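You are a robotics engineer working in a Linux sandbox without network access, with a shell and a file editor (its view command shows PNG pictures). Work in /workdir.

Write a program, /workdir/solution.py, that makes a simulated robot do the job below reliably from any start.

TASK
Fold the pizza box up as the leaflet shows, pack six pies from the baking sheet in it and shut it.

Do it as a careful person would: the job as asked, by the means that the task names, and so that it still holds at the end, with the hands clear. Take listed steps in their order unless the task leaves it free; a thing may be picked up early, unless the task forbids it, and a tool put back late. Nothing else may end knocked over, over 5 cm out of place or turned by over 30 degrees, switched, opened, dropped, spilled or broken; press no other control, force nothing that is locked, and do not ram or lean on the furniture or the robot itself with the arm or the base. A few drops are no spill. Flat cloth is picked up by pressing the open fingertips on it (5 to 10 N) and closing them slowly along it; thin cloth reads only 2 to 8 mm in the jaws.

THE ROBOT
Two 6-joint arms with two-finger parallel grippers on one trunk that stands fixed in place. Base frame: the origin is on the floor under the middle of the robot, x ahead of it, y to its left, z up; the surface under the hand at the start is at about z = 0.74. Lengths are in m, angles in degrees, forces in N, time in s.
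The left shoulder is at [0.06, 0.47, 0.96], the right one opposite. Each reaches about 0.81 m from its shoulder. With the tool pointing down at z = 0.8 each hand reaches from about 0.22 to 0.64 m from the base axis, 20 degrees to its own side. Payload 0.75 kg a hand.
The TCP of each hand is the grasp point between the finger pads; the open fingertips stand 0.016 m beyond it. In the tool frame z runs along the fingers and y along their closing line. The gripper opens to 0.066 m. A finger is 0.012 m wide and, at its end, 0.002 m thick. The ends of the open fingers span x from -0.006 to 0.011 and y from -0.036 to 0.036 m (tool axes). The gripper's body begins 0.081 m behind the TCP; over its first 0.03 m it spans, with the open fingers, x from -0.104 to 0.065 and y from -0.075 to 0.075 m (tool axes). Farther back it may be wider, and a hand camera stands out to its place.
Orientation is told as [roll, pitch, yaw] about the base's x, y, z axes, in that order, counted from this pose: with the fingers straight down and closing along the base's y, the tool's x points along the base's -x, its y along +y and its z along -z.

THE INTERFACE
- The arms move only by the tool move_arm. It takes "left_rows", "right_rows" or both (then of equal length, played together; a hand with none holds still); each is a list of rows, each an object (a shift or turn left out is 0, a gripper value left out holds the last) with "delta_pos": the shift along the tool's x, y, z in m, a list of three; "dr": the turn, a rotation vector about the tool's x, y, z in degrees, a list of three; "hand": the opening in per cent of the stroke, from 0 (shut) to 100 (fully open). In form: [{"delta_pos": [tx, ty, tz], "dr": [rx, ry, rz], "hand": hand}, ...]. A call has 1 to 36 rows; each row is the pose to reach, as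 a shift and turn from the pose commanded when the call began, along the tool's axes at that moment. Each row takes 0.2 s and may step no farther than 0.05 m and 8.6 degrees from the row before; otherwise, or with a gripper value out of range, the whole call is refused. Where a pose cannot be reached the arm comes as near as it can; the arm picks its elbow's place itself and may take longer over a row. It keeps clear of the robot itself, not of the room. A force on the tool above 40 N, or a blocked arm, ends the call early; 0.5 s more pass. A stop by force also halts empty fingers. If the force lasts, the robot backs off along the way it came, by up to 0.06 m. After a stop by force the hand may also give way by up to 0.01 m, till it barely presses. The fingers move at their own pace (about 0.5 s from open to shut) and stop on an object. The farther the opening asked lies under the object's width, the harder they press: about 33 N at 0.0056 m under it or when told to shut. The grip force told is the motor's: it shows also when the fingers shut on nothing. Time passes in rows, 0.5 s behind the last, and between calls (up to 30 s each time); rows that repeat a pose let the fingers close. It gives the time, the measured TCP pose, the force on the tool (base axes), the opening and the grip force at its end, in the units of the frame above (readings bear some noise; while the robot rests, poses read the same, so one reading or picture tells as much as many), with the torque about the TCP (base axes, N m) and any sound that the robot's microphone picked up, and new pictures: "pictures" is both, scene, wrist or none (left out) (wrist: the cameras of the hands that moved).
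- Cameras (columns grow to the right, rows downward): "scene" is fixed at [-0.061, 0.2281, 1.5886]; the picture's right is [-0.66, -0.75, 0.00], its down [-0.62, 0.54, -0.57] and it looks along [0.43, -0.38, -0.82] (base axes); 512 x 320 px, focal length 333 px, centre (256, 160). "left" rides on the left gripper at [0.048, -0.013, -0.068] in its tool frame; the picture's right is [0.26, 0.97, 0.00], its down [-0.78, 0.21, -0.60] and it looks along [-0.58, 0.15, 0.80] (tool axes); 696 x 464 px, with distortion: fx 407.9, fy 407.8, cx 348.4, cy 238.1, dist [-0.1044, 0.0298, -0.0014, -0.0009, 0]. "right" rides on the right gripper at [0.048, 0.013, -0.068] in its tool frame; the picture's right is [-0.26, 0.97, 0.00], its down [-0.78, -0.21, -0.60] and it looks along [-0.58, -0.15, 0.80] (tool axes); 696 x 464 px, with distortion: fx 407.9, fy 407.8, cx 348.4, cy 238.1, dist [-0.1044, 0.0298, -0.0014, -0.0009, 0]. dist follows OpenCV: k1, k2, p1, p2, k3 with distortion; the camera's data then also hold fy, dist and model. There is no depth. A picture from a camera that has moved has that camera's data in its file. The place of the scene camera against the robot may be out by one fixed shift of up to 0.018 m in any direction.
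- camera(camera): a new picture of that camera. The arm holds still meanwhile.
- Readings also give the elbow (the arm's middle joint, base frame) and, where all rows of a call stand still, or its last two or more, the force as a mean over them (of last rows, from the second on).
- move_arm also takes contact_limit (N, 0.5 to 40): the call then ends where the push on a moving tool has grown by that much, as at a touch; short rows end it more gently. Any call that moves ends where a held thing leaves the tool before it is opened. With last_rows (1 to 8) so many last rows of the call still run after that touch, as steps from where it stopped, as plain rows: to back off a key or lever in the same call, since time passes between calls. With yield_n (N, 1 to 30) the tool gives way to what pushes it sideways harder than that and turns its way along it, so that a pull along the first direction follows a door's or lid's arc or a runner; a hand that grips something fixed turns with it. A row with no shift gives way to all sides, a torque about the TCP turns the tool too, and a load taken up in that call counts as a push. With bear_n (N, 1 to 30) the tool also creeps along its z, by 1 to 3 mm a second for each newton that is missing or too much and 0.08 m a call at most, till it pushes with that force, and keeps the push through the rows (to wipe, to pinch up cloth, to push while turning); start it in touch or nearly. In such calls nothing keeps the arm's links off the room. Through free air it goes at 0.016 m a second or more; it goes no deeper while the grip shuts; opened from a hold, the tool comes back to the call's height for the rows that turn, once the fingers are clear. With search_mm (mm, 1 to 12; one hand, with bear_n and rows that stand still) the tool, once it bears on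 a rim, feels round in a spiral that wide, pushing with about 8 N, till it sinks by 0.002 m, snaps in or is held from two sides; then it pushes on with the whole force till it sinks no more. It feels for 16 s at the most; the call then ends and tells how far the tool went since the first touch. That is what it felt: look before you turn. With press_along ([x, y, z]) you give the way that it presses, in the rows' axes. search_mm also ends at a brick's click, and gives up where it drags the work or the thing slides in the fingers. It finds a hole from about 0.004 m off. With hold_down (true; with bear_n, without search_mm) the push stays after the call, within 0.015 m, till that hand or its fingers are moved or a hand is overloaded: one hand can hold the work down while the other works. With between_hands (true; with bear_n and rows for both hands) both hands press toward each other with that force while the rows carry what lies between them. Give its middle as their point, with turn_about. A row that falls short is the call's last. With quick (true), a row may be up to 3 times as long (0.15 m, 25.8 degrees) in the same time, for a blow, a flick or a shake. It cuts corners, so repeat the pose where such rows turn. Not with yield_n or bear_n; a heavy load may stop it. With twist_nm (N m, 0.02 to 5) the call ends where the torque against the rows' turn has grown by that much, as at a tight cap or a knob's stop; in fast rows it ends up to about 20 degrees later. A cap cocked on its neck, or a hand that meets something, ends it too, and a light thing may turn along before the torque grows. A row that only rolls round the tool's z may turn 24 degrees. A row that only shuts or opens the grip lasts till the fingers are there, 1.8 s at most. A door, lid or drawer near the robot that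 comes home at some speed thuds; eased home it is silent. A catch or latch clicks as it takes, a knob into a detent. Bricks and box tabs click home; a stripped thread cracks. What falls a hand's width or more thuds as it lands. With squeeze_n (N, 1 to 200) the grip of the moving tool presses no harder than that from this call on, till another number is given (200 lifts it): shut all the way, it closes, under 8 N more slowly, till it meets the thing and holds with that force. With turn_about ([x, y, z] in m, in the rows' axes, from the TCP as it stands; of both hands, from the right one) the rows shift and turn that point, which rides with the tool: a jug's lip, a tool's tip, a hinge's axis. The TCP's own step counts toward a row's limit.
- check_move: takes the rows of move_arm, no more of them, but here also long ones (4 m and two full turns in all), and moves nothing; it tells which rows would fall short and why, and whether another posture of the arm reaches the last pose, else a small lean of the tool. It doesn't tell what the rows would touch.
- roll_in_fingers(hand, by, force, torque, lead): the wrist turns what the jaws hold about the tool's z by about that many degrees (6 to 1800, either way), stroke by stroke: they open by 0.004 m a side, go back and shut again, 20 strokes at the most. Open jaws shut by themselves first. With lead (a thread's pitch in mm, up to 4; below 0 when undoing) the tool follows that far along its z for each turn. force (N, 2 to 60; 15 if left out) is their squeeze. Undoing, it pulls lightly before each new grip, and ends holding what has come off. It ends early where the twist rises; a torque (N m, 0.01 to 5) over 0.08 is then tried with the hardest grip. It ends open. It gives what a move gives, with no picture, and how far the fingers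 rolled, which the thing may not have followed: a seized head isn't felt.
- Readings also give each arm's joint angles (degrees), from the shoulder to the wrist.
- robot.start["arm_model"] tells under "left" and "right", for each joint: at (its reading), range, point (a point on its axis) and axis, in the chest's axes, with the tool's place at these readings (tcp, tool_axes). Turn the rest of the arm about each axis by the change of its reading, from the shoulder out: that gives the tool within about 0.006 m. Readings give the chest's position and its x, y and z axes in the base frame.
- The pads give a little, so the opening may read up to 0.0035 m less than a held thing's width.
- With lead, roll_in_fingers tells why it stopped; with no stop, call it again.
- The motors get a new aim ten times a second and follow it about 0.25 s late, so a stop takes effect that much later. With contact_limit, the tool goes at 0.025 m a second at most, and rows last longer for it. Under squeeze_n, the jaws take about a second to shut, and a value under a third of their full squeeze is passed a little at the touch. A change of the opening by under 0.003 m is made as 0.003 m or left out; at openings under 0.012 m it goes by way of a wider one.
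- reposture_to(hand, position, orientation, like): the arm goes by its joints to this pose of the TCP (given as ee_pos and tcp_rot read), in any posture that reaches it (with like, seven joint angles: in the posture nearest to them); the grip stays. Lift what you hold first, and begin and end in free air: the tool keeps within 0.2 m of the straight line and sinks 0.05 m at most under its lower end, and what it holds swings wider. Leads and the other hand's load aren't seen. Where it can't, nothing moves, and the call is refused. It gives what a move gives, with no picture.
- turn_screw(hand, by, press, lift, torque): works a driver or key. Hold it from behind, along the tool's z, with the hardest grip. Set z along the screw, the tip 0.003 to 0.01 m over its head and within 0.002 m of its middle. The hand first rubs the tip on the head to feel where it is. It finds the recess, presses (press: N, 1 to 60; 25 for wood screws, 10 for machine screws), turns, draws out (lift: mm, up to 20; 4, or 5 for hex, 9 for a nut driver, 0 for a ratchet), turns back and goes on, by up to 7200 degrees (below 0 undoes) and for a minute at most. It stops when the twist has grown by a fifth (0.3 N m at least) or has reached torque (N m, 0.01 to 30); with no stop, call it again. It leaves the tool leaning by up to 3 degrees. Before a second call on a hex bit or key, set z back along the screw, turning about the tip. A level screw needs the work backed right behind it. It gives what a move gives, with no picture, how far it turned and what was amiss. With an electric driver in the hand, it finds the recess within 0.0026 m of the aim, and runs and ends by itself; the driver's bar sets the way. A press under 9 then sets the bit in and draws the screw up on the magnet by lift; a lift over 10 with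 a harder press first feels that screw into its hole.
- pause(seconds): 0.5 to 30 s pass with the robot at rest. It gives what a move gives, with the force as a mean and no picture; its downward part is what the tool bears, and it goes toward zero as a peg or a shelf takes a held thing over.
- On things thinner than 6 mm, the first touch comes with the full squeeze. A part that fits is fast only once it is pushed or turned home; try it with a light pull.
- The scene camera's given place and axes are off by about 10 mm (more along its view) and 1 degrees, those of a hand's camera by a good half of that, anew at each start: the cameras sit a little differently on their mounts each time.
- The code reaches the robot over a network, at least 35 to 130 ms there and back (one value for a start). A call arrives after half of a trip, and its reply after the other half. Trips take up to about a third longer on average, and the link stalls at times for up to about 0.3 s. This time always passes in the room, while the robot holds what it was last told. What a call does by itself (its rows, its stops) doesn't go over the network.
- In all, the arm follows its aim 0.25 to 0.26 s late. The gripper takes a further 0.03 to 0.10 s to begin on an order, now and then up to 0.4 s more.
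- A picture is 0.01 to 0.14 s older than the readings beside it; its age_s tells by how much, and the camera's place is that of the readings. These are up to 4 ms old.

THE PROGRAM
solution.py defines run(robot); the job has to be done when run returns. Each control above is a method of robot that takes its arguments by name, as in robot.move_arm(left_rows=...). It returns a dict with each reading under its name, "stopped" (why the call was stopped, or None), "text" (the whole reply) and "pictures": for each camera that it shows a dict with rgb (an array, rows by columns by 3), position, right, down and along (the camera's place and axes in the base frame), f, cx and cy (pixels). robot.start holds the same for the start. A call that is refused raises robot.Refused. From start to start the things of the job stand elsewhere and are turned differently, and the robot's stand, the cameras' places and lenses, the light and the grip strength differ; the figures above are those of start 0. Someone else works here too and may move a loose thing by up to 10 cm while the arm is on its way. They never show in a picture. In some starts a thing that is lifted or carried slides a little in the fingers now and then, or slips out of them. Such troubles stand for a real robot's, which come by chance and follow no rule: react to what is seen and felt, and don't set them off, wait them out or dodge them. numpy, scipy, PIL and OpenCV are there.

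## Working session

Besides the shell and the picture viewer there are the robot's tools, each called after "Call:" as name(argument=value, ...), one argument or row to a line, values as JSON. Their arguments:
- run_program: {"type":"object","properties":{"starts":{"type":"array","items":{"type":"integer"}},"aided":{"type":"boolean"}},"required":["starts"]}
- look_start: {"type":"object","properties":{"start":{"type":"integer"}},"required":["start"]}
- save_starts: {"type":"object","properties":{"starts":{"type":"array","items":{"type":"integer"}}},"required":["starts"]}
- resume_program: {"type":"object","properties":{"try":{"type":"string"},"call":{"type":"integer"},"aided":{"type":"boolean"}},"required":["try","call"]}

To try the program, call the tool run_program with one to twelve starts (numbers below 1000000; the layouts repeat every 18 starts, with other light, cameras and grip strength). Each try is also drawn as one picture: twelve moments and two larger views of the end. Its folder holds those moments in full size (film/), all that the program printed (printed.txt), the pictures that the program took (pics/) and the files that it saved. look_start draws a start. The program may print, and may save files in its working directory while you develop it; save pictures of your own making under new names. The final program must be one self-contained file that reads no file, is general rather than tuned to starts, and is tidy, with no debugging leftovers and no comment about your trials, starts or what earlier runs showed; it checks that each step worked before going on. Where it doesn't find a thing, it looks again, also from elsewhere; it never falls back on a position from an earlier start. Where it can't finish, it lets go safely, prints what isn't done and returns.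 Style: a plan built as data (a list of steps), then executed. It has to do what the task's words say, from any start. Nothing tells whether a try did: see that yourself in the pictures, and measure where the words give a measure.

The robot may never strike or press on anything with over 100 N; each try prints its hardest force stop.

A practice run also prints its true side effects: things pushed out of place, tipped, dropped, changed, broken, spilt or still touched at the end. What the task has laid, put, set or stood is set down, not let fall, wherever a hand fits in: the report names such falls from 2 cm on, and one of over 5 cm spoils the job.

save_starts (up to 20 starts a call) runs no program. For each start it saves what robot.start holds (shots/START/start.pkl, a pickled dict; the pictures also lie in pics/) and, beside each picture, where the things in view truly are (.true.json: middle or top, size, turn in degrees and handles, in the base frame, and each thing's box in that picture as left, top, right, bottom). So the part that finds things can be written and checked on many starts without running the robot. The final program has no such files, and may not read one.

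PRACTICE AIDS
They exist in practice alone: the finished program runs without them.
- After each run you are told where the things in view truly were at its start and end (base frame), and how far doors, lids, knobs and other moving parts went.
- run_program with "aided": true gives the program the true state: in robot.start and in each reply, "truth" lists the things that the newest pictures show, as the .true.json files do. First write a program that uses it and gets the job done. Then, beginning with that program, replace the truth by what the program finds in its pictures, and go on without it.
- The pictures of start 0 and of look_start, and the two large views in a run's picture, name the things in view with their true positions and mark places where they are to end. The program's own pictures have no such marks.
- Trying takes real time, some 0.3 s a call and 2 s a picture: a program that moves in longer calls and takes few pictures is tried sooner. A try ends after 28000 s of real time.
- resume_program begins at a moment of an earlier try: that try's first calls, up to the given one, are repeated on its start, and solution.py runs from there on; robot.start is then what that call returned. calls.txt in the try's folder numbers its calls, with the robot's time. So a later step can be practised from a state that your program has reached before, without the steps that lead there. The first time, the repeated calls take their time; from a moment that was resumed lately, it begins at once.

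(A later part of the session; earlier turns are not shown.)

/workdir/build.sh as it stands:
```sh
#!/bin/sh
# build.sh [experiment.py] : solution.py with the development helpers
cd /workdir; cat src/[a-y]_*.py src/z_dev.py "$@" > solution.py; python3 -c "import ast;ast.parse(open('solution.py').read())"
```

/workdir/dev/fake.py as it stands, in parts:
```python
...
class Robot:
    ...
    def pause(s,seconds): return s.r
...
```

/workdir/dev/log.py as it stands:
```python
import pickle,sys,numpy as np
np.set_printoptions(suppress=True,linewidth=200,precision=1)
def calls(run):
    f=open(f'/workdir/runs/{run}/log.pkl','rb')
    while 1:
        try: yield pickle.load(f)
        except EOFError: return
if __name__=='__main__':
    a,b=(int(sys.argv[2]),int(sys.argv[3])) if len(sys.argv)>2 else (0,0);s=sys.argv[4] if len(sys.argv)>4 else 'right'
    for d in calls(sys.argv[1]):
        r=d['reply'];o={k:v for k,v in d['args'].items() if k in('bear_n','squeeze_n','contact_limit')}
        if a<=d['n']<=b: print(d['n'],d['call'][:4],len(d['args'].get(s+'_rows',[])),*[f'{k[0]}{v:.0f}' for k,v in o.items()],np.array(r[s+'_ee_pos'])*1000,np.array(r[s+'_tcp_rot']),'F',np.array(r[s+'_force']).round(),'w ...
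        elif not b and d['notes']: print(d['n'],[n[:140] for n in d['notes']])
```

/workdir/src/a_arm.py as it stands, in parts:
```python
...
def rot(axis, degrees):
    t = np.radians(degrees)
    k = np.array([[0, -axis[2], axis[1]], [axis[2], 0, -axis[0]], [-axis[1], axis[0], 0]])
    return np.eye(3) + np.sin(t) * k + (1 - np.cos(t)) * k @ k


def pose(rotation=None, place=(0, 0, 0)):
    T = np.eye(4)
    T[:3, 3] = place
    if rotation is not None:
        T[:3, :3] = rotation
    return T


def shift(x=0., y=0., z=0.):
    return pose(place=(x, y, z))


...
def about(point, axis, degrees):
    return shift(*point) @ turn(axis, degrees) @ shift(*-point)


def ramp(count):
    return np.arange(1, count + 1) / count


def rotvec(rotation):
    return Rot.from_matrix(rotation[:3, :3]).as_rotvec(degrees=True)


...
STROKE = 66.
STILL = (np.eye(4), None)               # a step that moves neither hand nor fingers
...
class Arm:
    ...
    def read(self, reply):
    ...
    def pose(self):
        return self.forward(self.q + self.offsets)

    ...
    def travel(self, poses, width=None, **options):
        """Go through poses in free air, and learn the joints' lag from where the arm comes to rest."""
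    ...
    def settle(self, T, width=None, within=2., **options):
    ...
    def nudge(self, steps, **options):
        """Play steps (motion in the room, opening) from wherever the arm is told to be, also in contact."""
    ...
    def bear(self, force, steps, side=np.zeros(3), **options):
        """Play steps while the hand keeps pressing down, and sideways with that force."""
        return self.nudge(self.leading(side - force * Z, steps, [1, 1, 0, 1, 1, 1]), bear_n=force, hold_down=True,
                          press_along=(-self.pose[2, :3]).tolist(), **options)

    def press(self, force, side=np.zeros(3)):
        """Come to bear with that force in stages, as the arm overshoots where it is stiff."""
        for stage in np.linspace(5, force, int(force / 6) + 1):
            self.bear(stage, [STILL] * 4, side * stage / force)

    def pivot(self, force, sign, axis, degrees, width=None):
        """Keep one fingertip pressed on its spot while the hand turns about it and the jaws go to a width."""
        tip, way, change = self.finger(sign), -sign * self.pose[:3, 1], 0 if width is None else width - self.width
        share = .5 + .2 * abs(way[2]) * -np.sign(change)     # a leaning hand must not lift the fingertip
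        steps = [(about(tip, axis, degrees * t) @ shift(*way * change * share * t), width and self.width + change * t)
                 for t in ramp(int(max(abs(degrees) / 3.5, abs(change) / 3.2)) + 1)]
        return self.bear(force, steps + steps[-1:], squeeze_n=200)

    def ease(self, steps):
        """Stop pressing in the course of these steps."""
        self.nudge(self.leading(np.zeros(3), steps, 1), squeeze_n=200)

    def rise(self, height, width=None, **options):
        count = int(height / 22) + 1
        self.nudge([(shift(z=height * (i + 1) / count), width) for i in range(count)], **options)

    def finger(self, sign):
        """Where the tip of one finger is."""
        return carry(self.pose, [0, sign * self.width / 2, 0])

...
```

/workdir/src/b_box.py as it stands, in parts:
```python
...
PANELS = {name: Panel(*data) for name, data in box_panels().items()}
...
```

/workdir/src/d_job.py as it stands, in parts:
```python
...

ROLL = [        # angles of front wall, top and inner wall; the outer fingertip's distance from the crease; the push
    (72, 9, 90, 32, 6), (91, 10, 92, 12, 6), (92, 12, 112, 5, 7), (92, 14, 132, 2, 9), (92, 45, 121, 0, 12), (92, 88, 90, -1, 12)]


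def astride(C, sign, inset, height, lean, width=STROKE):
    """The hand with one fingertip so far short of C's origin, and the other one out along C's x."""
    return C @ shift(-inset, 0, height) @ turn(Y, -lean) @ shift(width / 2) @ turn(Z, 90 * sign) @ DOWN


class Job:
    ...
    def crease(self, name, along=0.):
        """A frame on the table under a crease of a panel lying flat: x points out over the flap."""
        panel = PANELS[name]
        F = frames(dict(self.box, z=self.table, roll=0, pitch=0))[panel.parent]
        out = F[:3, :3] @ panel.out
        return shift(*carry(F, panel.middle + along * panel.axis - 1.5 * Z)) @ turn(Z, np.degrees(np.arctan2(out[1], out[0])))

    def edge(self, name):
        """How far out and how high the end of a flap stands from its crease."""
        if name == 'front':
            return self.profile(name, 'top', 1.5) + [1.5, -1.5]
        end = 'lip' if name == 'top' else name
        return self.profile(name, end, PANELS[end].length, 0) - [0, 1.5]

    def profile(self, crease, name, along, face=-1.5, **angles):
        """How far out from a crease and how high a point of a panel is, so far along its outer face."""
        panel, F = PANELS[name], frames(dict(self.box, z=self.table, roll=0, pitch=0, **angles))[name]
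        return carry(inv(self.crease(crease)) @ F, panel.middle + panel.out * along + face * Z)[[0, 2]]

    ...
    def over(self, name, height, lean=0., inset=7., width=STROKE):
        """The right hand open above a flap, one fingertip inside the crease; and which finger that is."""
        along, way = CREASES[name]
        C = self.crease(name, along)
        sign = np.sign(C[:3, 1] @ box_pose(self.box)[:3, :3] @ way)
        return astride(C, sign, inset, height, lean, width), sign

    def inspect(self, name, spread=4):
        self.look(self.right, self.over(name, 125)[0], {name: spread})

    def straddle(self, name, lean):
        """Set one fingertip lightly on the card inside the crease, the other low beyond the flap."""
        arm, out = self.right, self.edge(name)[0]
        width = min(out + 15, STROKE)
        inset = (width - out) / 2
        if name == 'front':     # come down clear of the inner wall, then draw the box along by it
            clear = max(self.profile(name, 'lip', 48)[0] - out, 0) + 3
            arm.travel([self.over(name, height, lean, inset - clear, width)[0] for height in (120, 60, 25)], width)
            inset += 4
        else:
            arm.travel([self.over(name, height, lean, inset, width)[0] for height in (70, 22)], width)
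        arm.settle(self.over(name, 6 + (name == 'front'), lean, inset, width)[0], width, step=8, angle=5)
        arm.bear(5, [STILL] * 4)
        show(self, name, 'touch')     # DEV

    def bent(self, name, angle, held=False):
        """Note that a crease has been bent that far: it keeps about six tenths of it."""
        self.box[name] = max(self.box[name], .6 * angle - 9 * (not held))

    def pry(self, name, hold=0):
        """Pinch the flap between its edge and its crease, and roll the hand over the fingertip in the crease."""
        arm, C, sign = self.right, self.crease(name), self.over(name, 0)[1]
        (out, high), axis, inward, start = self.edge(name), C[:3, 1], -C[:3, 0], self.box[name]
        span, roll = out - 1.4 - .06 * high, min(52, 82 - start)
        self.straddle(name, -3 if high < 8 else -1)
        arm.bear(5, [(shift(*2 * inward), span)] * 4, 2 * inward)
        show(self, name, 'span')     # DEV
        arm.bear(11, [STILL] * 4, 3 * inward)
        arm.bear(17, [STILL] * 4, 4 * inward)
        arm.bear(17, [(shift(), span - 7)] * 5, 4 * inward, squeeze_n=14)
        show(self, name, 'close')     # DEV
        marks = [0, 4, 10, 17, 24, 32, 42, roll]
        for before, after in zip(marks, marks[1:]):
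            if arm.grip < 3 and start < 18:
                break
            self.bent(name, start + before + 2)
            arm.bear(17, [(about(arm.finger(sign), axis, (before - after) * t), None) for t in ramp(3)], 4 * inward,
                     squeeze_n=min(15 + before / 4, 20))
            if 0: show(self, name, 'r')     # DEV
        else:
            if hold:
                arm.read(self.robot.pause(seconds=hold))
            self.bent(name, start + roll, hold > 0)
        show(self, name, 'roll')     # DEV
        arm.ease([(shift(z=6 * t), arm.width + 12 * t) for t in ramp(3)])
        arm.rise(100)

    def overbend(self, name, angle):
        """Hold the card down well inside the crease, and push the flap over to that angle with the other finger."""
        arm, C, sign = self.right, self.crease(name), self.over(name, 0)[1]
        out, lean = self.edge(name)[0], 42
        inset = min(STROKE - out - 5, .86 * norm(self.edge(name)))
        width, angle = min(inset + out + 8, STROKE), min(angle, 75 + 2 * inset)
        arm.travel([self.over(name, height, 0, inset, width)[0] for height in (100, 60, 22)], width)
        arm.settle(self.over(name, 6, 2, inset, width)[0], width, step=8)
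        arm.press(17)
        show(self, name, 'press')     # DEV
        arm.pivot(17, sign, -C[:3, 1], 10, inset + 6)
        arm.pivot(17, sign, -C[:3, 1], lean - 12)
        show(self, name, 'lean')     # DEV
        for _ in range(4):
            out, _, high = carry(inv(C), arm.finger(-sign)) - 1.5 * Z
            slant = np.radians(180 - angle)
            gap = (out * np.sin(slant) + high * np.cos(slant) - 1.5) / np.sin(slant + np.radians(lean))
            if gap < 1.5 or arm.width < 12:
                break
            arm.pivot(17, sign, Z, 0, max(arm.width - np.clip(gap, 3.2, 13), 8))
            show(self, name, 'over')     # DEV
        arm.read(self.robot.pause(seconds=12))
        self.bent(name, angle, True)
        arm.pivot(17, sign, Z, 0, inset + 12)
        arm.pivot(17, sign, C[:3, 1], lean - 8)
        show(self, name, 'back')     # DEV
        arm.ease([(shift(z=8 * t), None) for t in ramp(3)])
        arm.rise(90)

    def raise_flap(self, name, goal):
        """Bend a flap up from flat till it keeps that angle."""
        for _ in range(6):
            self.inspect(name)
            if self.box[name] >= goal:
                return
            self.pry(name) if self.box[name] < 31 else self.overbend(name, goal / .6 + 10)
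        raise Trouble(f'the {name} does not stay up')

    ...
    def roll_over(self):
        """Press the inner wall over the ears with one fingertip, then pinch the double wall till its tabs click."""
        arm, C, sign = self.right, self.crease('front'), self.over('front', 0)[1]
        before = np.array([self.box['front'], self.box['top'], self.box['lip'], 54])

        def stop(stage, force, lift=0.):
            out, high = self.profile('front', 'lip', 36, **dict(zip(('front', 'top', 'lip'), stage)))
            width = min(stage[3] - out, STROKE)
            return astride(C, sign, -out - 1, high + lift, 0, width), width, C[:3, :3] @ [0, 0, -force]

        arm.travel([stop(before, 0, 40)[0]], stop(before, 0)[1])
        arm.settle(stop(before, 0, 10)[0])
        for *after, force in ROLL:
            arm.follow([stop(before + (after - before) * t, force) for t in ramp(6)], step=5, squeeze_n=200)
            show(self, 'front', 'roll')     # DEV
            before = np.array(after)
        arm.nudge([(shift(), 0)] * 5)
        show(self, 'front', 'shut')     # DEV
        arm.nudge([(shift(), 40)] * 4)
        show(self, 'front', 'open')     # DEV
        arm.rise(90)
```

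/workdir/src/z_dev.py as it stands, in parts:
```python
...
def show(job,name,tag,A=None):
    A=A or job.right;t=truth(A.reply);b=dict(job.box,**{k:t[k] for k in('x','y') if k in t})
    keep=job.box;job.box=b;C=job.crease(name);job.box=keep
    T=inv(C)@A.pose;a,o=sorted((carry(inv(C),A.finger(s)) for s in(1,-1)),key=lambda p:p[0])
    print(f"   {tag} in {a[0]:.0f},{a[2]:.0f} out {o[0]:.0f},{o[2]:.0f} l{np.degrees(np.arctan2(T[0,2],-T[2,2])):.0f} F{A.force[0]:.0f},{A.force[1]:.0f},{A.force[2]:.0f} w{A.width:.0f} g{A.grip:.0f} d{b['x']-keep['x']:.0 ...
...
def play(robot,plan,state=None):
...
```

Call:
resume_program(
  try="026_start0",
  call=148,
  aided=true,
)

```text
start 0: the program ran to its end; ended at 296 s after 20 calls; force stops 0; side effects: none; picture: runs/042_start0/film.png
truly, at the start (base frame, m): pizza box middle [0.368, -0.277, 0.741], turned 178.0 degrees; pie middle [0.316, 0.184, 0.755], turned -74.0 degrees; pizza box inside top [0.368, -0.279, 0.743], turned 178.0 degrees; pie middle [0.413, 0.118, 0.755], turned 138.0 degrees; pie middle [0.479, 0.215, 0.755], turned -148.0 degrees; pie middle [0.331, 0.102, 0.755], turned 175.0 degrees; pie middle [0.494, 0.134, 0.755], turned 101.0 degrees; pie middle [0.397, 0.2, 0.755], turned -111.0 degrees; baking sheet middle [0.405, 0.159, 0.744], turned 101.0 degrees; pizza box front wall middle [0.373, -0.145, 0.741], turned to -0.0 degrees (shut 90.0, open 0.0); pizza box wall top middle [0.374, -0.116, 0.741], turned to -0.0 degrees (shut 90.0, open 0.0); pizza box right front ear middle [0.246, -0.14, 0.741], turned to -0.0 degrees (shut 90.0, open 0.0); pizza box inner wall middle [0.375, -0.088, 0.741], turned to 0.0 degrees (shut 90.0, open 0.0); pizza box right side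 middle [0.241, -0.273, 0.741], turned to 0.0 degrees (shut 90.0, open 0.0); pizza box left front ear middle [0.5, -0.149, 0.741], turned to -0.0 degrees (shut 90.0, open 0.0); pizza box left side middle [0.495, -0.281, 0.741], turned to 0.0 degrees (shut 90.0, open 0.0)
truly, at the end (base frame, m): pizza box middle [0.39, -0.28, 0.742], turned 174.0 degrees; pie middle [0.316, 0.184, 0.755], turned -74.0 degrees; pizza box inside top [0.389, -0.281, 0.743], turned 174.0 degrees; pie middle [0.413, 0.118, 0.755], turned 138.0 degrees; pie middle [0.479, 0.215, 0.755], turned -148.0 degrees; pie middle [0.331, 0.102, 0.755], turned 175.0 degrees; pie middle [0.494, 0.134, 0.755], turned 101.0 degrees; pie middle [0.397, 0.2, 0.755], turned -111.0 degrees; pizza box inner wall middle [0.409, -0.092, 0.749], turned to 0.5 degrees (shut 90.0, open 0.0); pizza box wall top middle [0.406, -0.119, 0.742], turned to 12.4 degrees (shut 90.0, open 0.0); pizza box front wall middle [0.403, -0.148, 0.742], turned to -0.0 degrees (shut 90.0, open 0.0); pizza box left front ear middle [0.51, -0.159, 0.766], turned to -0.0 degrees (shut 90.0, open 0.0); pizza box right front ear middle [0.297, -0.137, 0.767], turned to -0.4 degrees (shut 90.0, open 0.0); pizza box left side middle [0.497, -0.29, 0.766], turned to 74.9 degrees (shut 90.0, open 0.0); pizza box right side middle [0.284, -0.269, 0.767], turned to 79.4 degrees (shut 90.0, open 0.0); baking sheet middle [0.405, 0.159, 0.744], turned 101.0 degrees
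truly, parts that move: pizza box front wall turns from 90 (shut) to 0 (open) degrees: -0 at the start, -0.1 to 0.3 on the way, -0 at the end; pizza box wall top turns from 90 (shut) to 0 (open) degrees: -0 at the start, -0 to 34.5 on the way, 12.4 at the end; pizza box right front ear turns from 90 (shut) to 0 (open) degrees: -0 at the start, -0.4 to -0 on the way, -0.4 at the end; pizza box inner wall turns from 90 (shut) to 0 (open) degrees: 0 at the start, 0 to 16.3 on the way, 0.5 at the end; pizza box right side turns from 90 (shut) to 0 (open) degrees: 0 at the start, 0 to 79.4 on the way, 79.4 at the end; pizza box left front ear turns from 90 (shut) to 0 (open) degrees: -0 at the start, -0 to -0 on the way, -0 at the end; pizza box left side turns from 90 (shut) to 0 (open) degrees: 0 at the start, 0 to 74.9 on the way, 74.9 at the end; pizza box right back ear turns from 90 (shut) to 0 (open) degrees: -0.2 at the start, -0.2 to -0.2 on the way, -0.2 at the end
== watch lip front @ 148
== inspect top @ 148
 look0 sh0.52 ov0.97 at 391,-274,-5 err[ 2.1  4.  -0.8  0.7] top=2/0.1
== pry2 top 18 6.5 @ 150
   press in -3,3 out 62,1 l-2 F0,1,17 w65 g0 d-2,-4,-1 a0.2 lip=0.2 front=-0.0 
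   close in -3,3 out 58,0 l-2 F-1,1,16 w62 g8 d-2,-4,-1 a0.5 lip=0.1 front=-0.0 
   r in -3,3 out 58,4 l1 F3,5,21 w61 g8 d-2,-4,-1 a2.6 lip=2.3 front=-0.1 
   r in -3,3 out 57,11 l7 F2,5,19 w61 g7 d-2,-4,-1 a6.2 lip=5.7 front=-0.1 
   r in -4,3 out 55,18 l14 F3,5,19 w60 g6 d-2,-4,-1 a10.4 lip=9.6 front=-0.1 
   r in -2,3 out 52,25 l21 F3,6,17 w59 g9 d-2,-4,-1 a14.0 lip=13.8 front=-0.0 
   r in -2,3 out 48,32 l29 F1,2,21 w58 g6 d-2,-4,-1 a21.5 lip=14.7 front=-0.1 
   r in 1,4 out 44,38 l39 F2,8,13 w55 g6 d-2,-5,-1 a31.0 lip=13.8 front=-0.0 
   r in 4,4 out 39,42 l47 F-1,4,19 w52 g6 d-2,-5,-1 a34.5 lip=16.3 front=-0.1 
   free in -0,100 out 42,147 l48 F4,3,-4 w64 g0 d-1,-6,-1 a12.4 lip=0.5 front=-0.0 
== end @ 168
```

```bash
cd /workdir
python3 - <<'E'
p='src/d_job.py';s=open(p).read()
a=s.index("    def straddle(self");b=s.index("    def bent(self")
s=s[:a]+s[b:]
a=s.index("    def pry(self");b=s.index("    def overbend(self")
s=s[:a]+'''    def pry(self, name):
        """Hold the card down inside the crease, pinch the flap's end lightly, and roll the hand over the fingertip."""
        arm, C, sign = self.right, self.crease(name), self.over(name, 0)[1]
        (out, high), axis, inward, start = self.edge(name), C[:3, 1], -C[:3, 0], self.box[name]
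        lean, roll = -1.7 if high < 6 else 0, min(52, 86 - start)
        clear = max(out + 4, self.profile(name, 'lip', 47)[0] - 3 if name == 'front' else 0)
        inset = min(9, STROKE - clear)
        width, shut = inset + clear, inset + out - 11
        arm.travel([self.over(name, height, lean, inset - aside, width)[0]
                    for height, aside in ((110, 5), (60, 5), (22, 2))], width)
        arm.settle(self.over(name, 6, lean, inset, width)[0], width, step=8, within=1.5)
        arm.press(17, 3 * inward)
        show(self, name, 'press')     # DEV
        arm.bear(17, [(shift(*(clear - out) / 2 * min(t, 1) * inward), shut) for t in 2 * ramp(8)], 3 * inward, squeeze_n=7.5)
        show(self, name, 'close')     # DEV
        marks = [0, 4, 10, 17, 24, 32, 42, roll]
        for before, after in zip(marks, marks[1:]):
            if arm.width < shut + 1 and start < 18:
                break
            self.bent(name, start + before - 8 * (name == 'top'))
            arm.bear(17, [(about(arm.finger(sign), axis, (before - after) * t), None) for t in ramp(3)], 3 * inward,
                     squeeze_n=max(7.5 - after / 9, 3))
            if VERBOSE > 100: show(self, name, 'r')     # DEV
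        else:
            arm.read(self.robot.pause(seconds=10))
            self.bent(name, start + roll - 10 * (name == 'top'), True)
        show(self, name, 'roll')     # DEV
        arm.pivot(17, sign, Z, 0, min(arm.width + 10, STROKE))
        arm.ease([(shift(z=6 * t), None) for t in ramp(3)])
        arm.rise(100)

'''+s[b:]
s=s.replace("self.pry(name) if self.box[name] < 31 else self.overbend(name, goal / .6 + 10)","self.pry(name) if self.box[name] < 29 else self.overbend(name, goal / .6 + 6)")
open(p,'w').write(s)
E
cat > exp/e1.py <<'E'
def run(robot):
    global VERBOSE
    VERBOSE=120
    play(robot,[(watch,'lip'),('raise_flap','top',71)],'/workdir/runs/026_start0/state148.pkl')
E
./build.sh exp/e1.py; cd dev; python3 fake.py | tail -2
```

```text
TROUBLE the top does not stay up
== end @ 209
```

Call:
resume_program(
  try="026_start0",
  call=148,
  aided=true,
)

```text
start 0: the program ran to its end; ended at 495 s after 105 calls; force stops 0; side effects: none; picture: runs/043_start0/film.png
truly, at the start (base frame, m): pizza box middle [0.368, -0.277, 0.741], turned 178.0 degrees; pie middle [0.316, 0.184, 0.755], turned -74.0 degrees; pizza box inside top [0.368, -0.279, 0.743], turned 178.0 degrees; pie middle [0.413, 0.118, 0.755], turned 138.0 degrees; pie middle [0.479, 0.215, 0.755], turned -148.0 degrees; pie middle [0.331, 0.102, 0.755], turned 175.0 degrees; pie middle [0.494, 0.134, 0.755], turned 101.0 degrees; pie middle [0.397, 0.2, 0.755], turned -111.0 degrees; baking sheet middle [0.405, 0.159, 0.744], turned 101.0 degrees; pizza box front wall middle [0.373, -0.145, 0.741], turned to -0.0 degrees (shut 90.0, open 0.0); pizza box wall top middle [0.374, -0.116, 0.741], turned to -0.0 degrees (shut 90.0, open 0.0);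 pizza box right front ear middle [0.246, -0.14, 0.741], turned to -0.0 degrees (shut 90.0, open 0.0); pizza box inner wall middle [0.375, -0.088, 0.741], turned to 0.0 degrees (shut 90.0, open 0.0); pizza box right side middle [0.241, -0.273, 0.741], turned to 0.0 degrees (shut 90.0, open 0.0); pizza box left front ear middle [0.5, -0.149, 0.741], turned to -0.0 degrees (shut 90.0, open 0.0); pizza box left side middle [0.495, -0.281, 0.741], turned to 0.0 degrees (shut 90.0, open 0.0)
truly, at the end (base frame, m): pizza box middle [0.373, -0.303, 0.742], turned 174.0 degrees; pie middle [0.316, 0.184, 0.755], turned -74.0 degrees; pizza box inside top [0.373, -0.305, 0.743], turned 174.0 degrees; pie middle [0.413, 0.118, 0.755], turned 138.0 degrees; pie middle [0.479, 0.215, 0.755], turned -148.0 degrees; pie middle [0.331, 0.102, 0.755], turned 175.0 degrees; pie middle [0.494, 0.134, 0.755], turned 101.0 degrees; pie middle [0.397, 0.2, 0.755], turned -111.0 degrees; pizza box inner wall middle [0.389, -0.137, 0.773], turned to 3.6 degrees (shut 90.0, open 0.0); pizza box wall top middle [0.389, -0.145, 0.746], turned to 68.8 degrees (shut 90.0, open 0.0); pizza box front wall middle [0.386, -0.172, 0.742], turned to 1.1 degrees (shut 90.0, open 0.0); pizza box left front ear middle [0.494, -0.182, 0.766], turned to -0.1 degrees (shut 90.0, open 0.0); pizza box right front ear middle [0.28, -0.161, 0.766], turned to -0.4 degrees (shut 90.0, open 0.0); pizza box left side middle [0.481, -0.314, 0.766], turned to 74.6 degrees (shut 90.0, open 0.0); pizza box right side middle [0.267, -0.293, 0.767], turned to 78.9 degrees (shut 90.0, open 0.0); pizza box back wall middle [0.36, -0.435, 0.742], turned to -0.0 degrees (shut 90.0, open 0.0)
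truly, parts that move: pizza box front wall turns from 90 (shut) to 0 (open) degrees: -0 at the start, -0.9 to 1.1 on the way, 1.1 at the end; pizza box wall top turns from 90 (shut) to 0 (open) degrees: -0 at the start, -0 to 116.7 on the way, 68.8 at the end; pizza box right front ear turns from 90 (shut) to 0 (open) degrees: -0 at the start, -0.4 to -0 on the way, -0.4 at the end; pizza box inner wall turns from 90 (shut) to 0 (open) degrees: 0 at the start, -1.3 to 15.2 on the way, 3.6 at the end; pizza box right side turns from 90 (shut) to 0 (open) degrees: 0 at the start, 0 to 79.4 on the way, 78.9 at the end; pizza box left front ear turns from 90 (shut) to 0 (open) degrees: -0 at the start, -0.1 to -0 on the way, -0.1 at the end; pizza box left side turns from 90 (shut) to 0 (open) degrees: 0 at the start, 0 to 74.9 on the way, 74.6 at the end; pizza box right back ear turns from 90 (shut) to 0 (open) degrees: -0.2 at the start, -0.2 to -0.2 on the way, -0.2 at the end
 a35.1 lip=10.7 
   r in 4,4 out 42,37 l41 F-1,7,19 w51 g3 d-1,-8,-0 a40.2 lip=15.2 
   roll in 4,4 out 42,37 l41 F-1,7,19 w51 g3 d-1,-8,-0 a40.2 lip=15.2 
 look2 sh0.56 ov0.97 at 384,-281,-6 err[0.5 3.8 1.4 0.4] top=18/16.3
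   press in -8,3 out 58,2 l-0 F-1,1,16 w66 g0 d-0,-4,-0 a16.3 lip=0.7 
   close in -7,3 out 54,2 l-0 F4,6,15 w62 g8 d-0,-4,-0 a16.3 lip=0.9 
   r in -7,3 out 54,6 l3 F2,4,19 w62 g8 d-0,-4,-0 a19.1 lip=2.5 
   r in -7,3 out 53,13 l9 F1,3,19 w61 g5 d-0,-4,-0 a24.4 lip=5.1 
   r in -5,3 out 51,19 l16 F-2,0,17 w58 g6 d-0,-5,-0 a29.6 lip=8.0 
   r in -5,3 out 48,26 l23 F1,2,19 w57 g3 d-0,-5,-0 a35.4 lip=10.4 
   r in -3,4 out 44,32 l31 F0,4,14 w54 g5 d-0,-5,-0 a40.9 lip=13.1 
   r in 5,5 out 42,37 l41 F-4,1,17 w49 g0 d-0,-9,-0 a43.0 lip=15.0 
   roll in 5,5 out 42,37 l41 F-4,1,17 w49 g0 d-0,-9,-0 a43.0 lip=15.0 
 look3 sh0.58 ov0.97 at 384,-286,-6 err[0.  3.7 1.5 0.3] top=23/21.2
   press in -6,3 out 56,2 l-1 F3,3,15 w62 g0 d-0,-5,-0 a21.2 lip=2.3 
   close in -6,3 out 52,2 l-1 F5,9,16 w58 g7 d-0,-5,-0 a21.3 lip=2.6 
   r in -6,3 out 52,6 l3 F4,7,19 w58 g6 d-0,-5,-0 a24.7 lip=4.0 
   r in -4,3 out 50,11 l9 F3,7,17 w55 g7 d-0,-5,-0 a29.7 lip=6.1 
   r in -4,3 out 48,18 l16 F4,5,19 w54 g5 d-0,-5,-0 a35.7 lip=8.2 
   r in -3,3 out 45,23 l23 F4,6,17 w52 g7 d-0,-5,-0 a40.8 lip=10.6 
   r in -1,3 out 42,28 l30 F2,4,20 w49 g5 d-1,-6,-0 a46.2 lip=12.6 
   r in -0,4 out 36,35 l40 F-2,3,19 w48 g2 d-1,-6,-0 a55.1 lip=14.2 
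   # 219 stopped in row 3 (right hand): the held thing left the tool; the commanded pose is now the measured one
   r in 0,3 out 31,40 l50 F-1,-1,4 w48 g1 d-0,-7,-0 a65.0 lip=14.1  the held thing left the tool;
   roll in 0,3 out 31,40 l50 F1,0,-1 w48 g2 d-0,-7,-0 a65.0 lip=13.5 
 look4 sh0.55 ov0.97 at 379,-284,-6 err[ 0.6  5.   0.6 -0. ] top=41/35.1
   press in -15,3 out 50,5 l2 F2,4,18 w66 g0 d-1,-5,0 a35.1 lip=2.4 
   lean in -16,3 out 2,19 l41 F-6,-2,24 w24 g0 d-1,-5,0 a105.8 lip=11.6 
   over in -16,4 out -0,17 l40 F-3,2,17 w20 g0 d-1,-5,0 a109.6 lip=12.0 
   back in -15,3 out 15,7 l8 F-4,-2,23 w31 g0 d-1,-5,0 a76.5 lip=5.3 
 look5 sh0.57 ov0.96 at 377,-295,-5 err[ 1.2  1.5 -0.4  0.7] top=69/64.4
   press in -40,3 out 25,5 l2 F1,2,18 w66 g0 d-1,-1,-1 a64.3 lip=3.5 
   lean in -41,4 out -6,33 l40 F-4,-1,22 w46 g0 d-1,-1,-1 a107.0 lip=8.3 
   over in -40,4 out -13,27 l41 F-3,1,21 w36 g0 d-1,-1,-1 a116.1 lip=10.6 
   back in -39,3 out 13,10 l8 F-4,0,23 w52 g0 d-1,-2,-1 a79.8 lip=4.7 
TROUBLE the top does not stay up
== end @ 253
```

```bash
cd /workdir; head -26 runs/043_start0/printed.txt; python3 dev/log.py 043_start0 152 166
```

```text
== watch lip @ 148
== raise_flap top 71 @ 148
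 look0 sh0.52 ov0.97 at 391,-274,-5 err[ 1.9  4.  -0.6  0.8] top=2/0.1
   press in -6,3 out 59,-0 l-2 F3,5,17 w65 g0 d-2,-5,-1 a0.1 lip=0.2 
   close in -6,3 out 58,-0 l-3 F6,9,16 w64 g5 d-2,-5,-1 a0.2 lip=0.1 
   r in -5,3 out 58,4 l1 F5,8,20 w63 g5 d-2,-5,-1 a2.7 lip=2.3 
   r in -6,3 out 57,10 l7 F5,8,19 w63 g4 d-2,-5,-1 a6.4 lip=5.8 
   r in -6,3 out 55,18 l14 F4,7,19 w63 g5 d-2,-5,-1 a10.7 lip=10.0 
   r in -6,3 out 52,25 l21 F2,6,20 w62 g4 d-2,-5,-1 a14.9 lip=13.8 
   r in -6,3 out 48,32 l29 F1,5,19 w61 g3 d-2,-5,-1 a23.7 lip=14.1 
   r in -3,4 out 42,40 l38 F0,4,18 w58 g5 d-2,-6,-1 a32.9 lip=13.6 
   # 163 stopped in row 3 (right hand): the held thing left the tool; the commanded pose is now the measured one
   r in -3,3 out 31,41 l48 F-1,0,0 w51 g0 d-2,-6,0 a13.9 lip=-1.0  the held thing left the tool;
   roll in -3,4 out 31,42 l48 F-0,0,0 w52 g0 d-2,-6,-1 a13.9 lip=-1.0 
 look1 sh0.57 ov0.97 at 385,-274,-6 err[0.7 4.4 1.  0.2] top=15/13.2
   press in -7,3 out 58,2 l-1 F2,5,16 w65 g0 d-1,-5,-0 a13.2 lip=-1.3 
   close in -7,3 out 57,2 l-1 F5,9,16 w64 g8 d-1,-5,-0 a13.1 lip=-1.3 
   r in -7,3 out 57,6 l3 F5,7,19 w64 g7 d-1,-5,-0 a16.0 lip=0.7 
   r in -7,3 out 56,13 l9 F5,7,18 w64 g6 d-1,-5,-0 a20.8 lip=3.1 
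   r in -6,3 out 53,20 l16 F4,8,15 w61 g8 d-1,-5,-0 a26.1 lip=6.2 
   r in -2,3 out 50,25 l23 F4,8,15 w56 g7 d-1,-6,-0 a30.5 lip=8.6 
   r in 2,3 out 48,31 l31 F3,8,20 w53 g9 d-1,-7,-0 a35.1 lip=10.7 
   r in 4,4 out 42,37 l41 F-1,7,19 w51 g3 d-1,-8,-0 a40.2 lip=15.2 
   roll in 4,4 out 42,37 l41 F-1,7,19 w51 g3 d-1,-8,-0 a40.2 lip=15.2 
 look2 sh0.56 ov0.97 at 384,-281,-6 err[0.5 3.8 1.4 0.4] top=18/16.3
   press in -8,3 out 58,2 l-0 F-1,1,16 w66 g0 d-0,-4,-0 a16.3 lip=0.7 
152 move 3 [411.2 -95.2 761. ] [-3.2 -0.5 -2.7] F [-0.  1.  1.] w65.9 g0 
153 move 4 b5 [410.3 -96.6 757.3] [-3.5 -0.7 -2.6] F [ 1.  2. 13.] w65.9 g0 
154 move 4 b11 [409.6 -98.  757.2] [-3.8 -0.4 -2.2] F [ 3.  4. 10.] w65.2 g0 
155 move 4 b17 [409.6 -98.1 757.2] [-3.9 -0.8 -2.2] F [ 3.  5. 17.] w65.2 g0 
156 move 8 b17 s8 [409.4 -98.8 757.2] [-4.  -0.7 -2.2] F [ 6.  9. 16.] w63.7 g5 
157 move 3 b17 s7 [409.1 -99.6 759.3] [-0.2 -0.8 -2.1] F [ 5.  8. 20.] w63.4 g5 
158 move 3 b17 s6 [ 408.2 -101.5  761.6] [ 5.7 -0.6 -2. ] F [ 5.  8. 19.] w63.4 g4 
159 move 3 b17 s6 [ 406.8 -103.9  764.6] [12.7 -0.6 -1.8] F [ 4.  7. 19.] w62.6 g5 
160 move 3 b17 s5 [ 405.7 -106.4  767.1] [19.4 -0.4 -1.6] F [ 2.  6. 20.] w61.9 g4 
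161 move 3 b17 s4 [ 404.1 -109.8  769.9] [27.6 -0.4 -1.3] F [ 1.  5. 19.] w61.2 g3 
162 move 3 b17 s3 [ 402.9 -113.4  772.6] [37.9 -0.5 -0.7] F [ 0.  4. 18.] w58.0 g5 
163 move 3 b17 s3 [ 401.5 -120.1  772.1] [47.6 -0.6 -0.7] F [-1.  0.  0.] w51.1 g0 ['stopped in row 3 (right hand): the held thing left the tool; the commanded pose is now the measured one']
164 paus 0 [ 401.5 -119.8  772.4] [47.5 -0.8 -0.5] F [-0.  0.  0.] w51.5 g0 
165 move 5 b17 s200 [ 400.7 -117.8  774.6] [46.8 -1.4 -0.2] F [-2. -0. 20.] w59.8 g0 
166 move 3 s200 [ 400.5 -117.8  775.8] [47.  -1.  -0.2] F [-0.  2. -2.] w61.6 g0 
```

```bash
cd /workdir; python3 - <<'E'
p='src/d_job.py';s=open(p).read()
a=s.index("    def pry(self");b=s.index("    def overbend(self")
s=s[:a]+'''    def pry(self, name):
        """Hold the card down inside the crease, pinch the flap's end lightly, and roll the hand over the fingertip."""
        arm, C, sign = self.right, self.crease(name), self.over(name, 0)[1]
        (out, high), axis, inward, start = self.edge(name), C[:3, 1], -C[:3, 0], self.box[name]
        lean, roll = -1.7 if high < 6 else 0, min(52, 86 - start)
        squeeze, give = (5, 8) if name == 'top' else (10, 0)    # a harder pinch would break the top's other crease
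        clear = max(out + 4, self.profile(name, 'lip', 47)[0] - 3 if name == 'front' else 0)
        inset = min(9, STROKE - clear)
        width, shut = inset + clear, inset + out - 18
        arm.travel([self.over(name, height, lean, inset - aside, width)[0]
                    for height, aside in ((110, 5), (60, 5), (22, 2))], width)
        arm.settle(self.over(name, 6, lean, inset, width)[0], width, step=8, within=1.5)
        arm.press(21, 3 * inward)
        show(self, name, 'press')     # DEV
        arm.bear(21, [(shift(*(clear - out) / 2 * min(t, 1) * inward), shut) for t in 2 * ramp(8)], 3 * inward,
                 squeeze_n=squeeze + .5)
        show(self, name, 'close')     # DEV
        for before, after, more in ((0, 22, 0), (22, 38, 1), (38, roll, 1)):
            steps = [(about(arm.finger(sign), axis, (before - after) * t), None) for t in ramp(int(after - before) // 4 + 1)]
            if not arm.bear(21 + 3 * more, steps, 3 * inward, squeeze_n=squeeze + 2 * more):
                break
            if VERBOSE > 100: show(self, name, 'r')     # DEV
            if arm.width < shut + 2 and start < 12:
                break
            self.bent(name, start + after - give)
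        else:
            if start > 9:
                arm.read(self.robot.pause(seconds=10))
                self.bent(name, start + roll - give, True)
        show(self, name, 'roll')     # DEV
        arm.pivot(17, sign, Z, 0, min(arm.width + 10, STROKE))
        arm.ease([(shift(z=6 * t), None) for t in ramp(3)])
        arm.rise(100)

'''+s[b:]
s=s.replace("slant = np.radians(180 - angle)","slant = np.radians(180 - angle - 9 * (name == 'top'))")
s=s.replace("for _ in range(6):\n            self.inspect(name)","for _ in range(8):\n            self.inspect(name)")
s=s.replace("self.box[name] < 29 else","self.box[name] < 33 else")
open(p,'w').write(s)
E
cat > exp/e1.py <<'E'
def run(robot):
    global VERBOSE
    VERBOSE=120
    play(robot,[(watch,'lip'),('raise_flap','top',74)],'/workdir/runs/026_start0/state148.pkl')
E
./build.sh exp/e1.py; cd dev; python3 fake.py | tail -2
```

```text
TROUBLE the top does not stay up
== end @ 245
```

Call:
resume_program(
  try="026_start0",
  call=148,
  aided=true,
)

```text
start 0: the program ran to its end; ended at 455 s after 79 calls; force stops 0; side effects: none; picture: runs/044_start0/film.png
truly, at the start (base frame, m): pizza box middle [0.368, -0.277, 0.741], turned 178.0 degrees; pie middle [0.316, 0.184, 0.755], turned -74.0 degrees; pizza box inside top [0.368, -0.279, 0.743], turned 178.0 degrees; pie middle [0.413, 0.118, 0.755], turned 138.0 degrees; pie middle [0.479, 0.215, 0.755], turned -148.0 degrees; pie middle [0.331, 0.102, 0.755], turned 175.0 degrees; pie middle [0.494, 0.134, 0.755], turned 101.0 degrees; pie middle [0.397, 0.2, 0.755], turned -111.0 degrees; baking sheet middle [0.405, 0.159, 0.744], turned 101.0 degrees; pizza box front wall middle [0.373, -0.145, 0.741], turned to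 -0.0 degrees (shut 90.0, open 0.0); pizza box wall top middle [0.374, -0.116, 0.741], turned to -0.0 degrees (shut 90.0, open 0.0); pizza box right front ear middle [0.246, -0.14, 0.741], turned to -0.0 degrees (shut 90.0, open 0.0); pizza box inner wall middle [0.375, -0.088, 0.741], turned to 0.0 degrees (shut 90.0, open 0.0); pizza box right side middle [0.241, -0.273, 0.741], turned to 0.0 degrees (shut 90.0, open 0.0); pizza box left front ear middle [0.5, -0.149, 0.741], turned to -0.0 degrees (shut 90.0, open 0.0); pizza box left side middle [0.495, -0.281, 0.741], turned to 0.0 degrees (shut 90.0, open 0.0)
truly, at the end (base frame, m): pizza box middle [0.375, -0.299, 0.741], turned 172.0 degrees; pie middle [0.316, 0.184, 0.755], turned -74.0 degrees; pizza box inside top [0.374, -0.301, 0.743], turned 172.0 degrees; pie middle [0.413, 0.118, 0.755], turned 138.0 degrees; pie middle [0.479, 0.215, 0.755], turned -148.0 degrees; pie middle [0.331, 0.102, 0.755], turned 175.0 degrees; pie middle [0.494, 0.134, 0.755], turned 101.0 degrees; pie middle [0.397, 0.2, 0.755], turned -111.0 degrees; pizza box inner wall middle [0.397, -0.139, 0.774], turned to 3.9 degrees (shut 90.0, open 0.0); pizza box wall top middle [0.397, -0.142, 0.746], turned to 78.0 degrees (shut 90.0, open 0.0); pizza box front wall middle [0.393, -0.168, 0.742], turned to 0.9 degrees (shut 90.0, open 0.0); pizza box left front ear middle [0.5, -0.183, 0.766], turned to -0.1 degrees (shut 90.0, open 0.0); pizza box right front ear middle [0.287, -0.153, 0.766], turned to -0.4 degrees (shut 90.0, open 0.0); pizza box left side middle [0.482, -0.314, 0.766], turned to 74.6 degrees (shut 90.0, open 0.0); pizza box right side middle [0.269, -0.284, 0.767], turned to 78.9 degrees (shut 90.0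, open 0.0); baking sheet middle [0.405, 0.159, 0.744], turned 101.0 degrees
truly, parts that move: pizza box front wall turns from 90 (shut) to 0 (open) degrees: -0 at the start, -1.1 to 2.1 on the way, 0.9 at the end; pizza box wall top turns from 90 (shut) to 0 (open) degrees: -0 at the start, -0 to 131.4 on the way, 78 at the end; pizza box right front ear turns from 90 (shut) to 0 (open) degrees: -0 at the start, -0.4 to -0 on the way, -0.4 at the end; pizza box inner wall turns from 90 (shut) to 0 (open) degrees: 0 at the start, -1.4 to 15 on the way, 3.9 at the end; pizza box right side turns from 90 (shut) to 0 (open) degrees: 0 at the start, 0 to 79.4 on the way, 78.9 at the end; pizza box left front ear turns from 90 (shut) to 0 (open) degrees: -0 at the start, -0.1 to -0 on the way, -0.1 at the end; pizza box left side turns from 90 (shut) to 0 (open) degrees: 0 at the start, 0 to 74.9 on the way, 74.6 at the end; pizza box right back ear turns from 90 (shut) to 0 (open) degrees: -0.2 at the start, -0.2 to -0.2 on the way, -0.2 at the end
 sh0.52 ov0.97 at 391,-274,-5 err[ 1.9  4.  -0.6  0.7] top=2/0.1
   press in -5,3 out 59,0 l-2 F7,10,21 w65 g0 d-2,-5,-1 a0.2 lip=0.2 
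   close in -5,3 out 58,0 l-2 F9,12,21 w64 g6 d-2,-5,-1 a0.5 lip=0.2 
   r in -5,3 out 53,23 l19 F2,4,27 w62 g7 d-2,-5,-1 a13.5 lip=13.3 
   r in -6,3 out 44,37 l34 F-1,3,31 w60 g6 d-2,-5,-1 a29.4 lip=15.0 
   r in -6,3 out 33,47 l48 F-6,-0,29 w58 g5 d-2,-5,-1 a44.5 lip=14.7 
   roll in -6,3 out 33,47 l48 F-6,-0,29 w58 g5 d-2,-5,-1 a44.5 lip=14.7 
 look1 sh0.55 ov0.97 at 387,-270,-7 err[0.4 4.2 0.9 0.1] top=20/16.1
   press in -8,3 out 57,2 l-1 F4,6,19 w65 g0 d-1,-5,-0 a16.1 lip=-1.4 
   close in -8,3 out 56,2 l-0 F8,12,21 w63 g5 d-1,-5,-0 a16.1 lip=-1.0 
   r in -8,3 out 49,24 l21 F1,3,28 w61 g12 d-1,-5,-0 a33.8 lip=7.9 
   r in -8,3 out 39,37 l36 F-2,0,32 w58 g5 d-1,-5,-0 a47.5 lip=13.1 
   r in -8,3 out 27,45 l50 F-5,-3,30 w55 g5 d-1,-5,-0 a63.6 lip=13.0 
   roll in -8,3 out 27,45 l50 F-4,1,28 w55 g6 d-1,-5,-0 a63.9 lip=13.0 
 look2 sh0.57 ov0.97 at 385,-265,-9 err[ 0.2  3.4  1.2 -0.3] top=33/34.1
   press in -7,3 out 57,5 l2 F5,7,20 w64 g0 d-1,-8,0 a27.8 lip=-1.3 
   # 188 stopped in row 3 (right hand): the held thing left the tool; the commanded pose is now the measured one
   lean in 5,13 out 25,18 l14 F-4,-3,1 w21 g1 d-3,-17,0 t1 a61.1 lip=11.8  the held thing left the tool;
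   # 189 stopped in row 5 (right hand): the held thing left the tool; the commanded pose is now the measured one
   over in 2,3 out 10,5 l12 F-2,-2,1 w8 g1 d-5,-19,0 a79.6 lip=12.2  the held thing left the tool;
   back in 4,10 out 29,0 l-22 F-3,-5,26 w27 g0 d-6,-22,1 a45.0 lip=3.9 
 look3 sh0.48 ov0.98 at 380,-282,-8 err[ 1.4  4.9 -0.3 -0.2] top=51/44.7
   press in -22,3 out 44,5 l2 F4,4,20 w65 g0 d-1,-5,0 a44.7 lip=3.6 
   lean in -22,4 out 2,24 l40 F-4,0,22 w32 g0 d-1,-5,0 a104.1 lip=10.7 
   over in -21,4 out -7,15 l41 F-1,3,18 w17 g2 d-1,-5,0 a123.5 lip=10.3 
   back in -21,3 out 17,9 l8 F-2,1,23 w38 g0 d-1,-5,0 a75.1 lip=4.4 
 look4 sh0.52 ov0.95 at 378,-292,-8 err[ 1.7  1.6 -0.5  0.2] top=74/70.0
   press in -45,3 out 20,5 l2 F2,2,18 w65 g0 d-2,-2,-0 a70.0 lip=3.9 
   lean in -46,3 out -8,35 l40 F-5,-2,24 w50 g0 d-1,-2,-0 a108.1 lip=7.3 
   over in -46,4 out -19,27 l40 F-1,2,18 w36 g0 d-1,-1,-0 a122.8 lip=10.5 
   over in -46,4 out -22,24 l40 F-2,2,19 w31 g0 d-1,-1,-0 a130.8 lip=11.1 
   back in -45,3 out 11,11 l8 F-2,0,23 w56 g0 d-1,-2,-0 a81.8 lip=4.0 
 look5 sh0.50 ov0.95 at 368,-296,-8 err[-7.5  3.2  1.1  0.1] top=78/78.0
== end @ 227
```

```bash
cd /workdir
python3 - <<'E'
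p='src/a_arm.py';s=open(p).read()
a=s.index("    def pivot(self");b=s.index("    def ease(self")
s=s[:a]+'''    def pivot(self, force, sign, axis, degrees, width=None):
        """Keep one fingertip pressed on its spot while the hand turns about it and the jaws go to a width."""
        goal = rot(axis, degrees) @ self.pose[:3, :3]
        for _ in range(3):
            degrees = rotvec(goal @ self.pose[:3, :3].T) @ axis
            tip, way, change = self.finger(sign), -sign * self.pose[:3, 1], 0 if width is None else width - self.width
            share = .5 + .2 * abs(way[2]) * -np.sign(change)     # a leaning hand must not lift the fingertip
            steps = [(about(tip, axis, degrees * t) @ shift(*way * change * share * t), width and self.width + change * t)
                     for t in ramp(int(max(abs(degrees) / 3.5, abs(change) / 3.2)) + 1)]
            if self.bear(force, steps + steps[-1:], squeeze_n=200):
                return
            self.bear(.6 * force, [STILL] * 3)

'''+s[b:]
open(p,'w').write(s)
p='src/d_job.py';s=open(p).read()
s=s.replace("self.box[name] < 33 else","self.box[name] < 41 else")
a=s.index("ROLL = [");b=s.index("def astride")
s=s[:a]+'''ROLL = [        # angles of front wall, top and inner wall; the outer fingertip's distance from the crease; the push
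    (67, 95, 6, 30, 3), (81, 93, 6, 15, 4), (93, 88, 7, 6, 5), (92, 93, 30, 4, 9), (92, 94, 55, 2, 9), (91, 93, 75, 1, 9),
    (91, 91, 86, 0, 9)]


'''+s[b:]
s=s.replace("'lip', 36, **dict","'lip', 25, **dict")
s=s.replace("""        arm.nudge([(shift(), 40)] * 4)
        show(self, 'front', 'open')     # DEV
        arm.rise(90)
""","")
open(p,'w').write(s)
E
cat > exp/e1.py <<'E'
def fix(job):
    job.box.update({'far side':88,'near side':88,**{k:-12 for k in PANELS if 'ear' in k[-3:]}})
def side(job,name):
    job.inspect(name);job.overbend(name,145)
def run(robot):
    global VERBOSE,QUIET
    VERBOSE=50
    play(robot,[(side,'far side'),(side,'near side'),(fix,),('inspect','far side'),('move_box',407,-271,3),('fold_ear','far back ear'),('fold_ear','near back ear'),('fold_ear','far front ear'),('fold_ear','near front ear'),
      (watch,'top','lip'),('inspect','front'),('pry','front'),('inspect','front'),('pry','front'),('inspect','front'),('square','far side'),('square','near side'),('inspect','front'),(watch,'top','lip','far front ear','near front ear'),('roll_over',)],'/workdir/runs/044_start0/state227.pkl')
E
./build.sh exp/e1.py; cd dev; python3 fake.py | tail -2
```

```text
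== roll_over @ 363
== end @ 374
```

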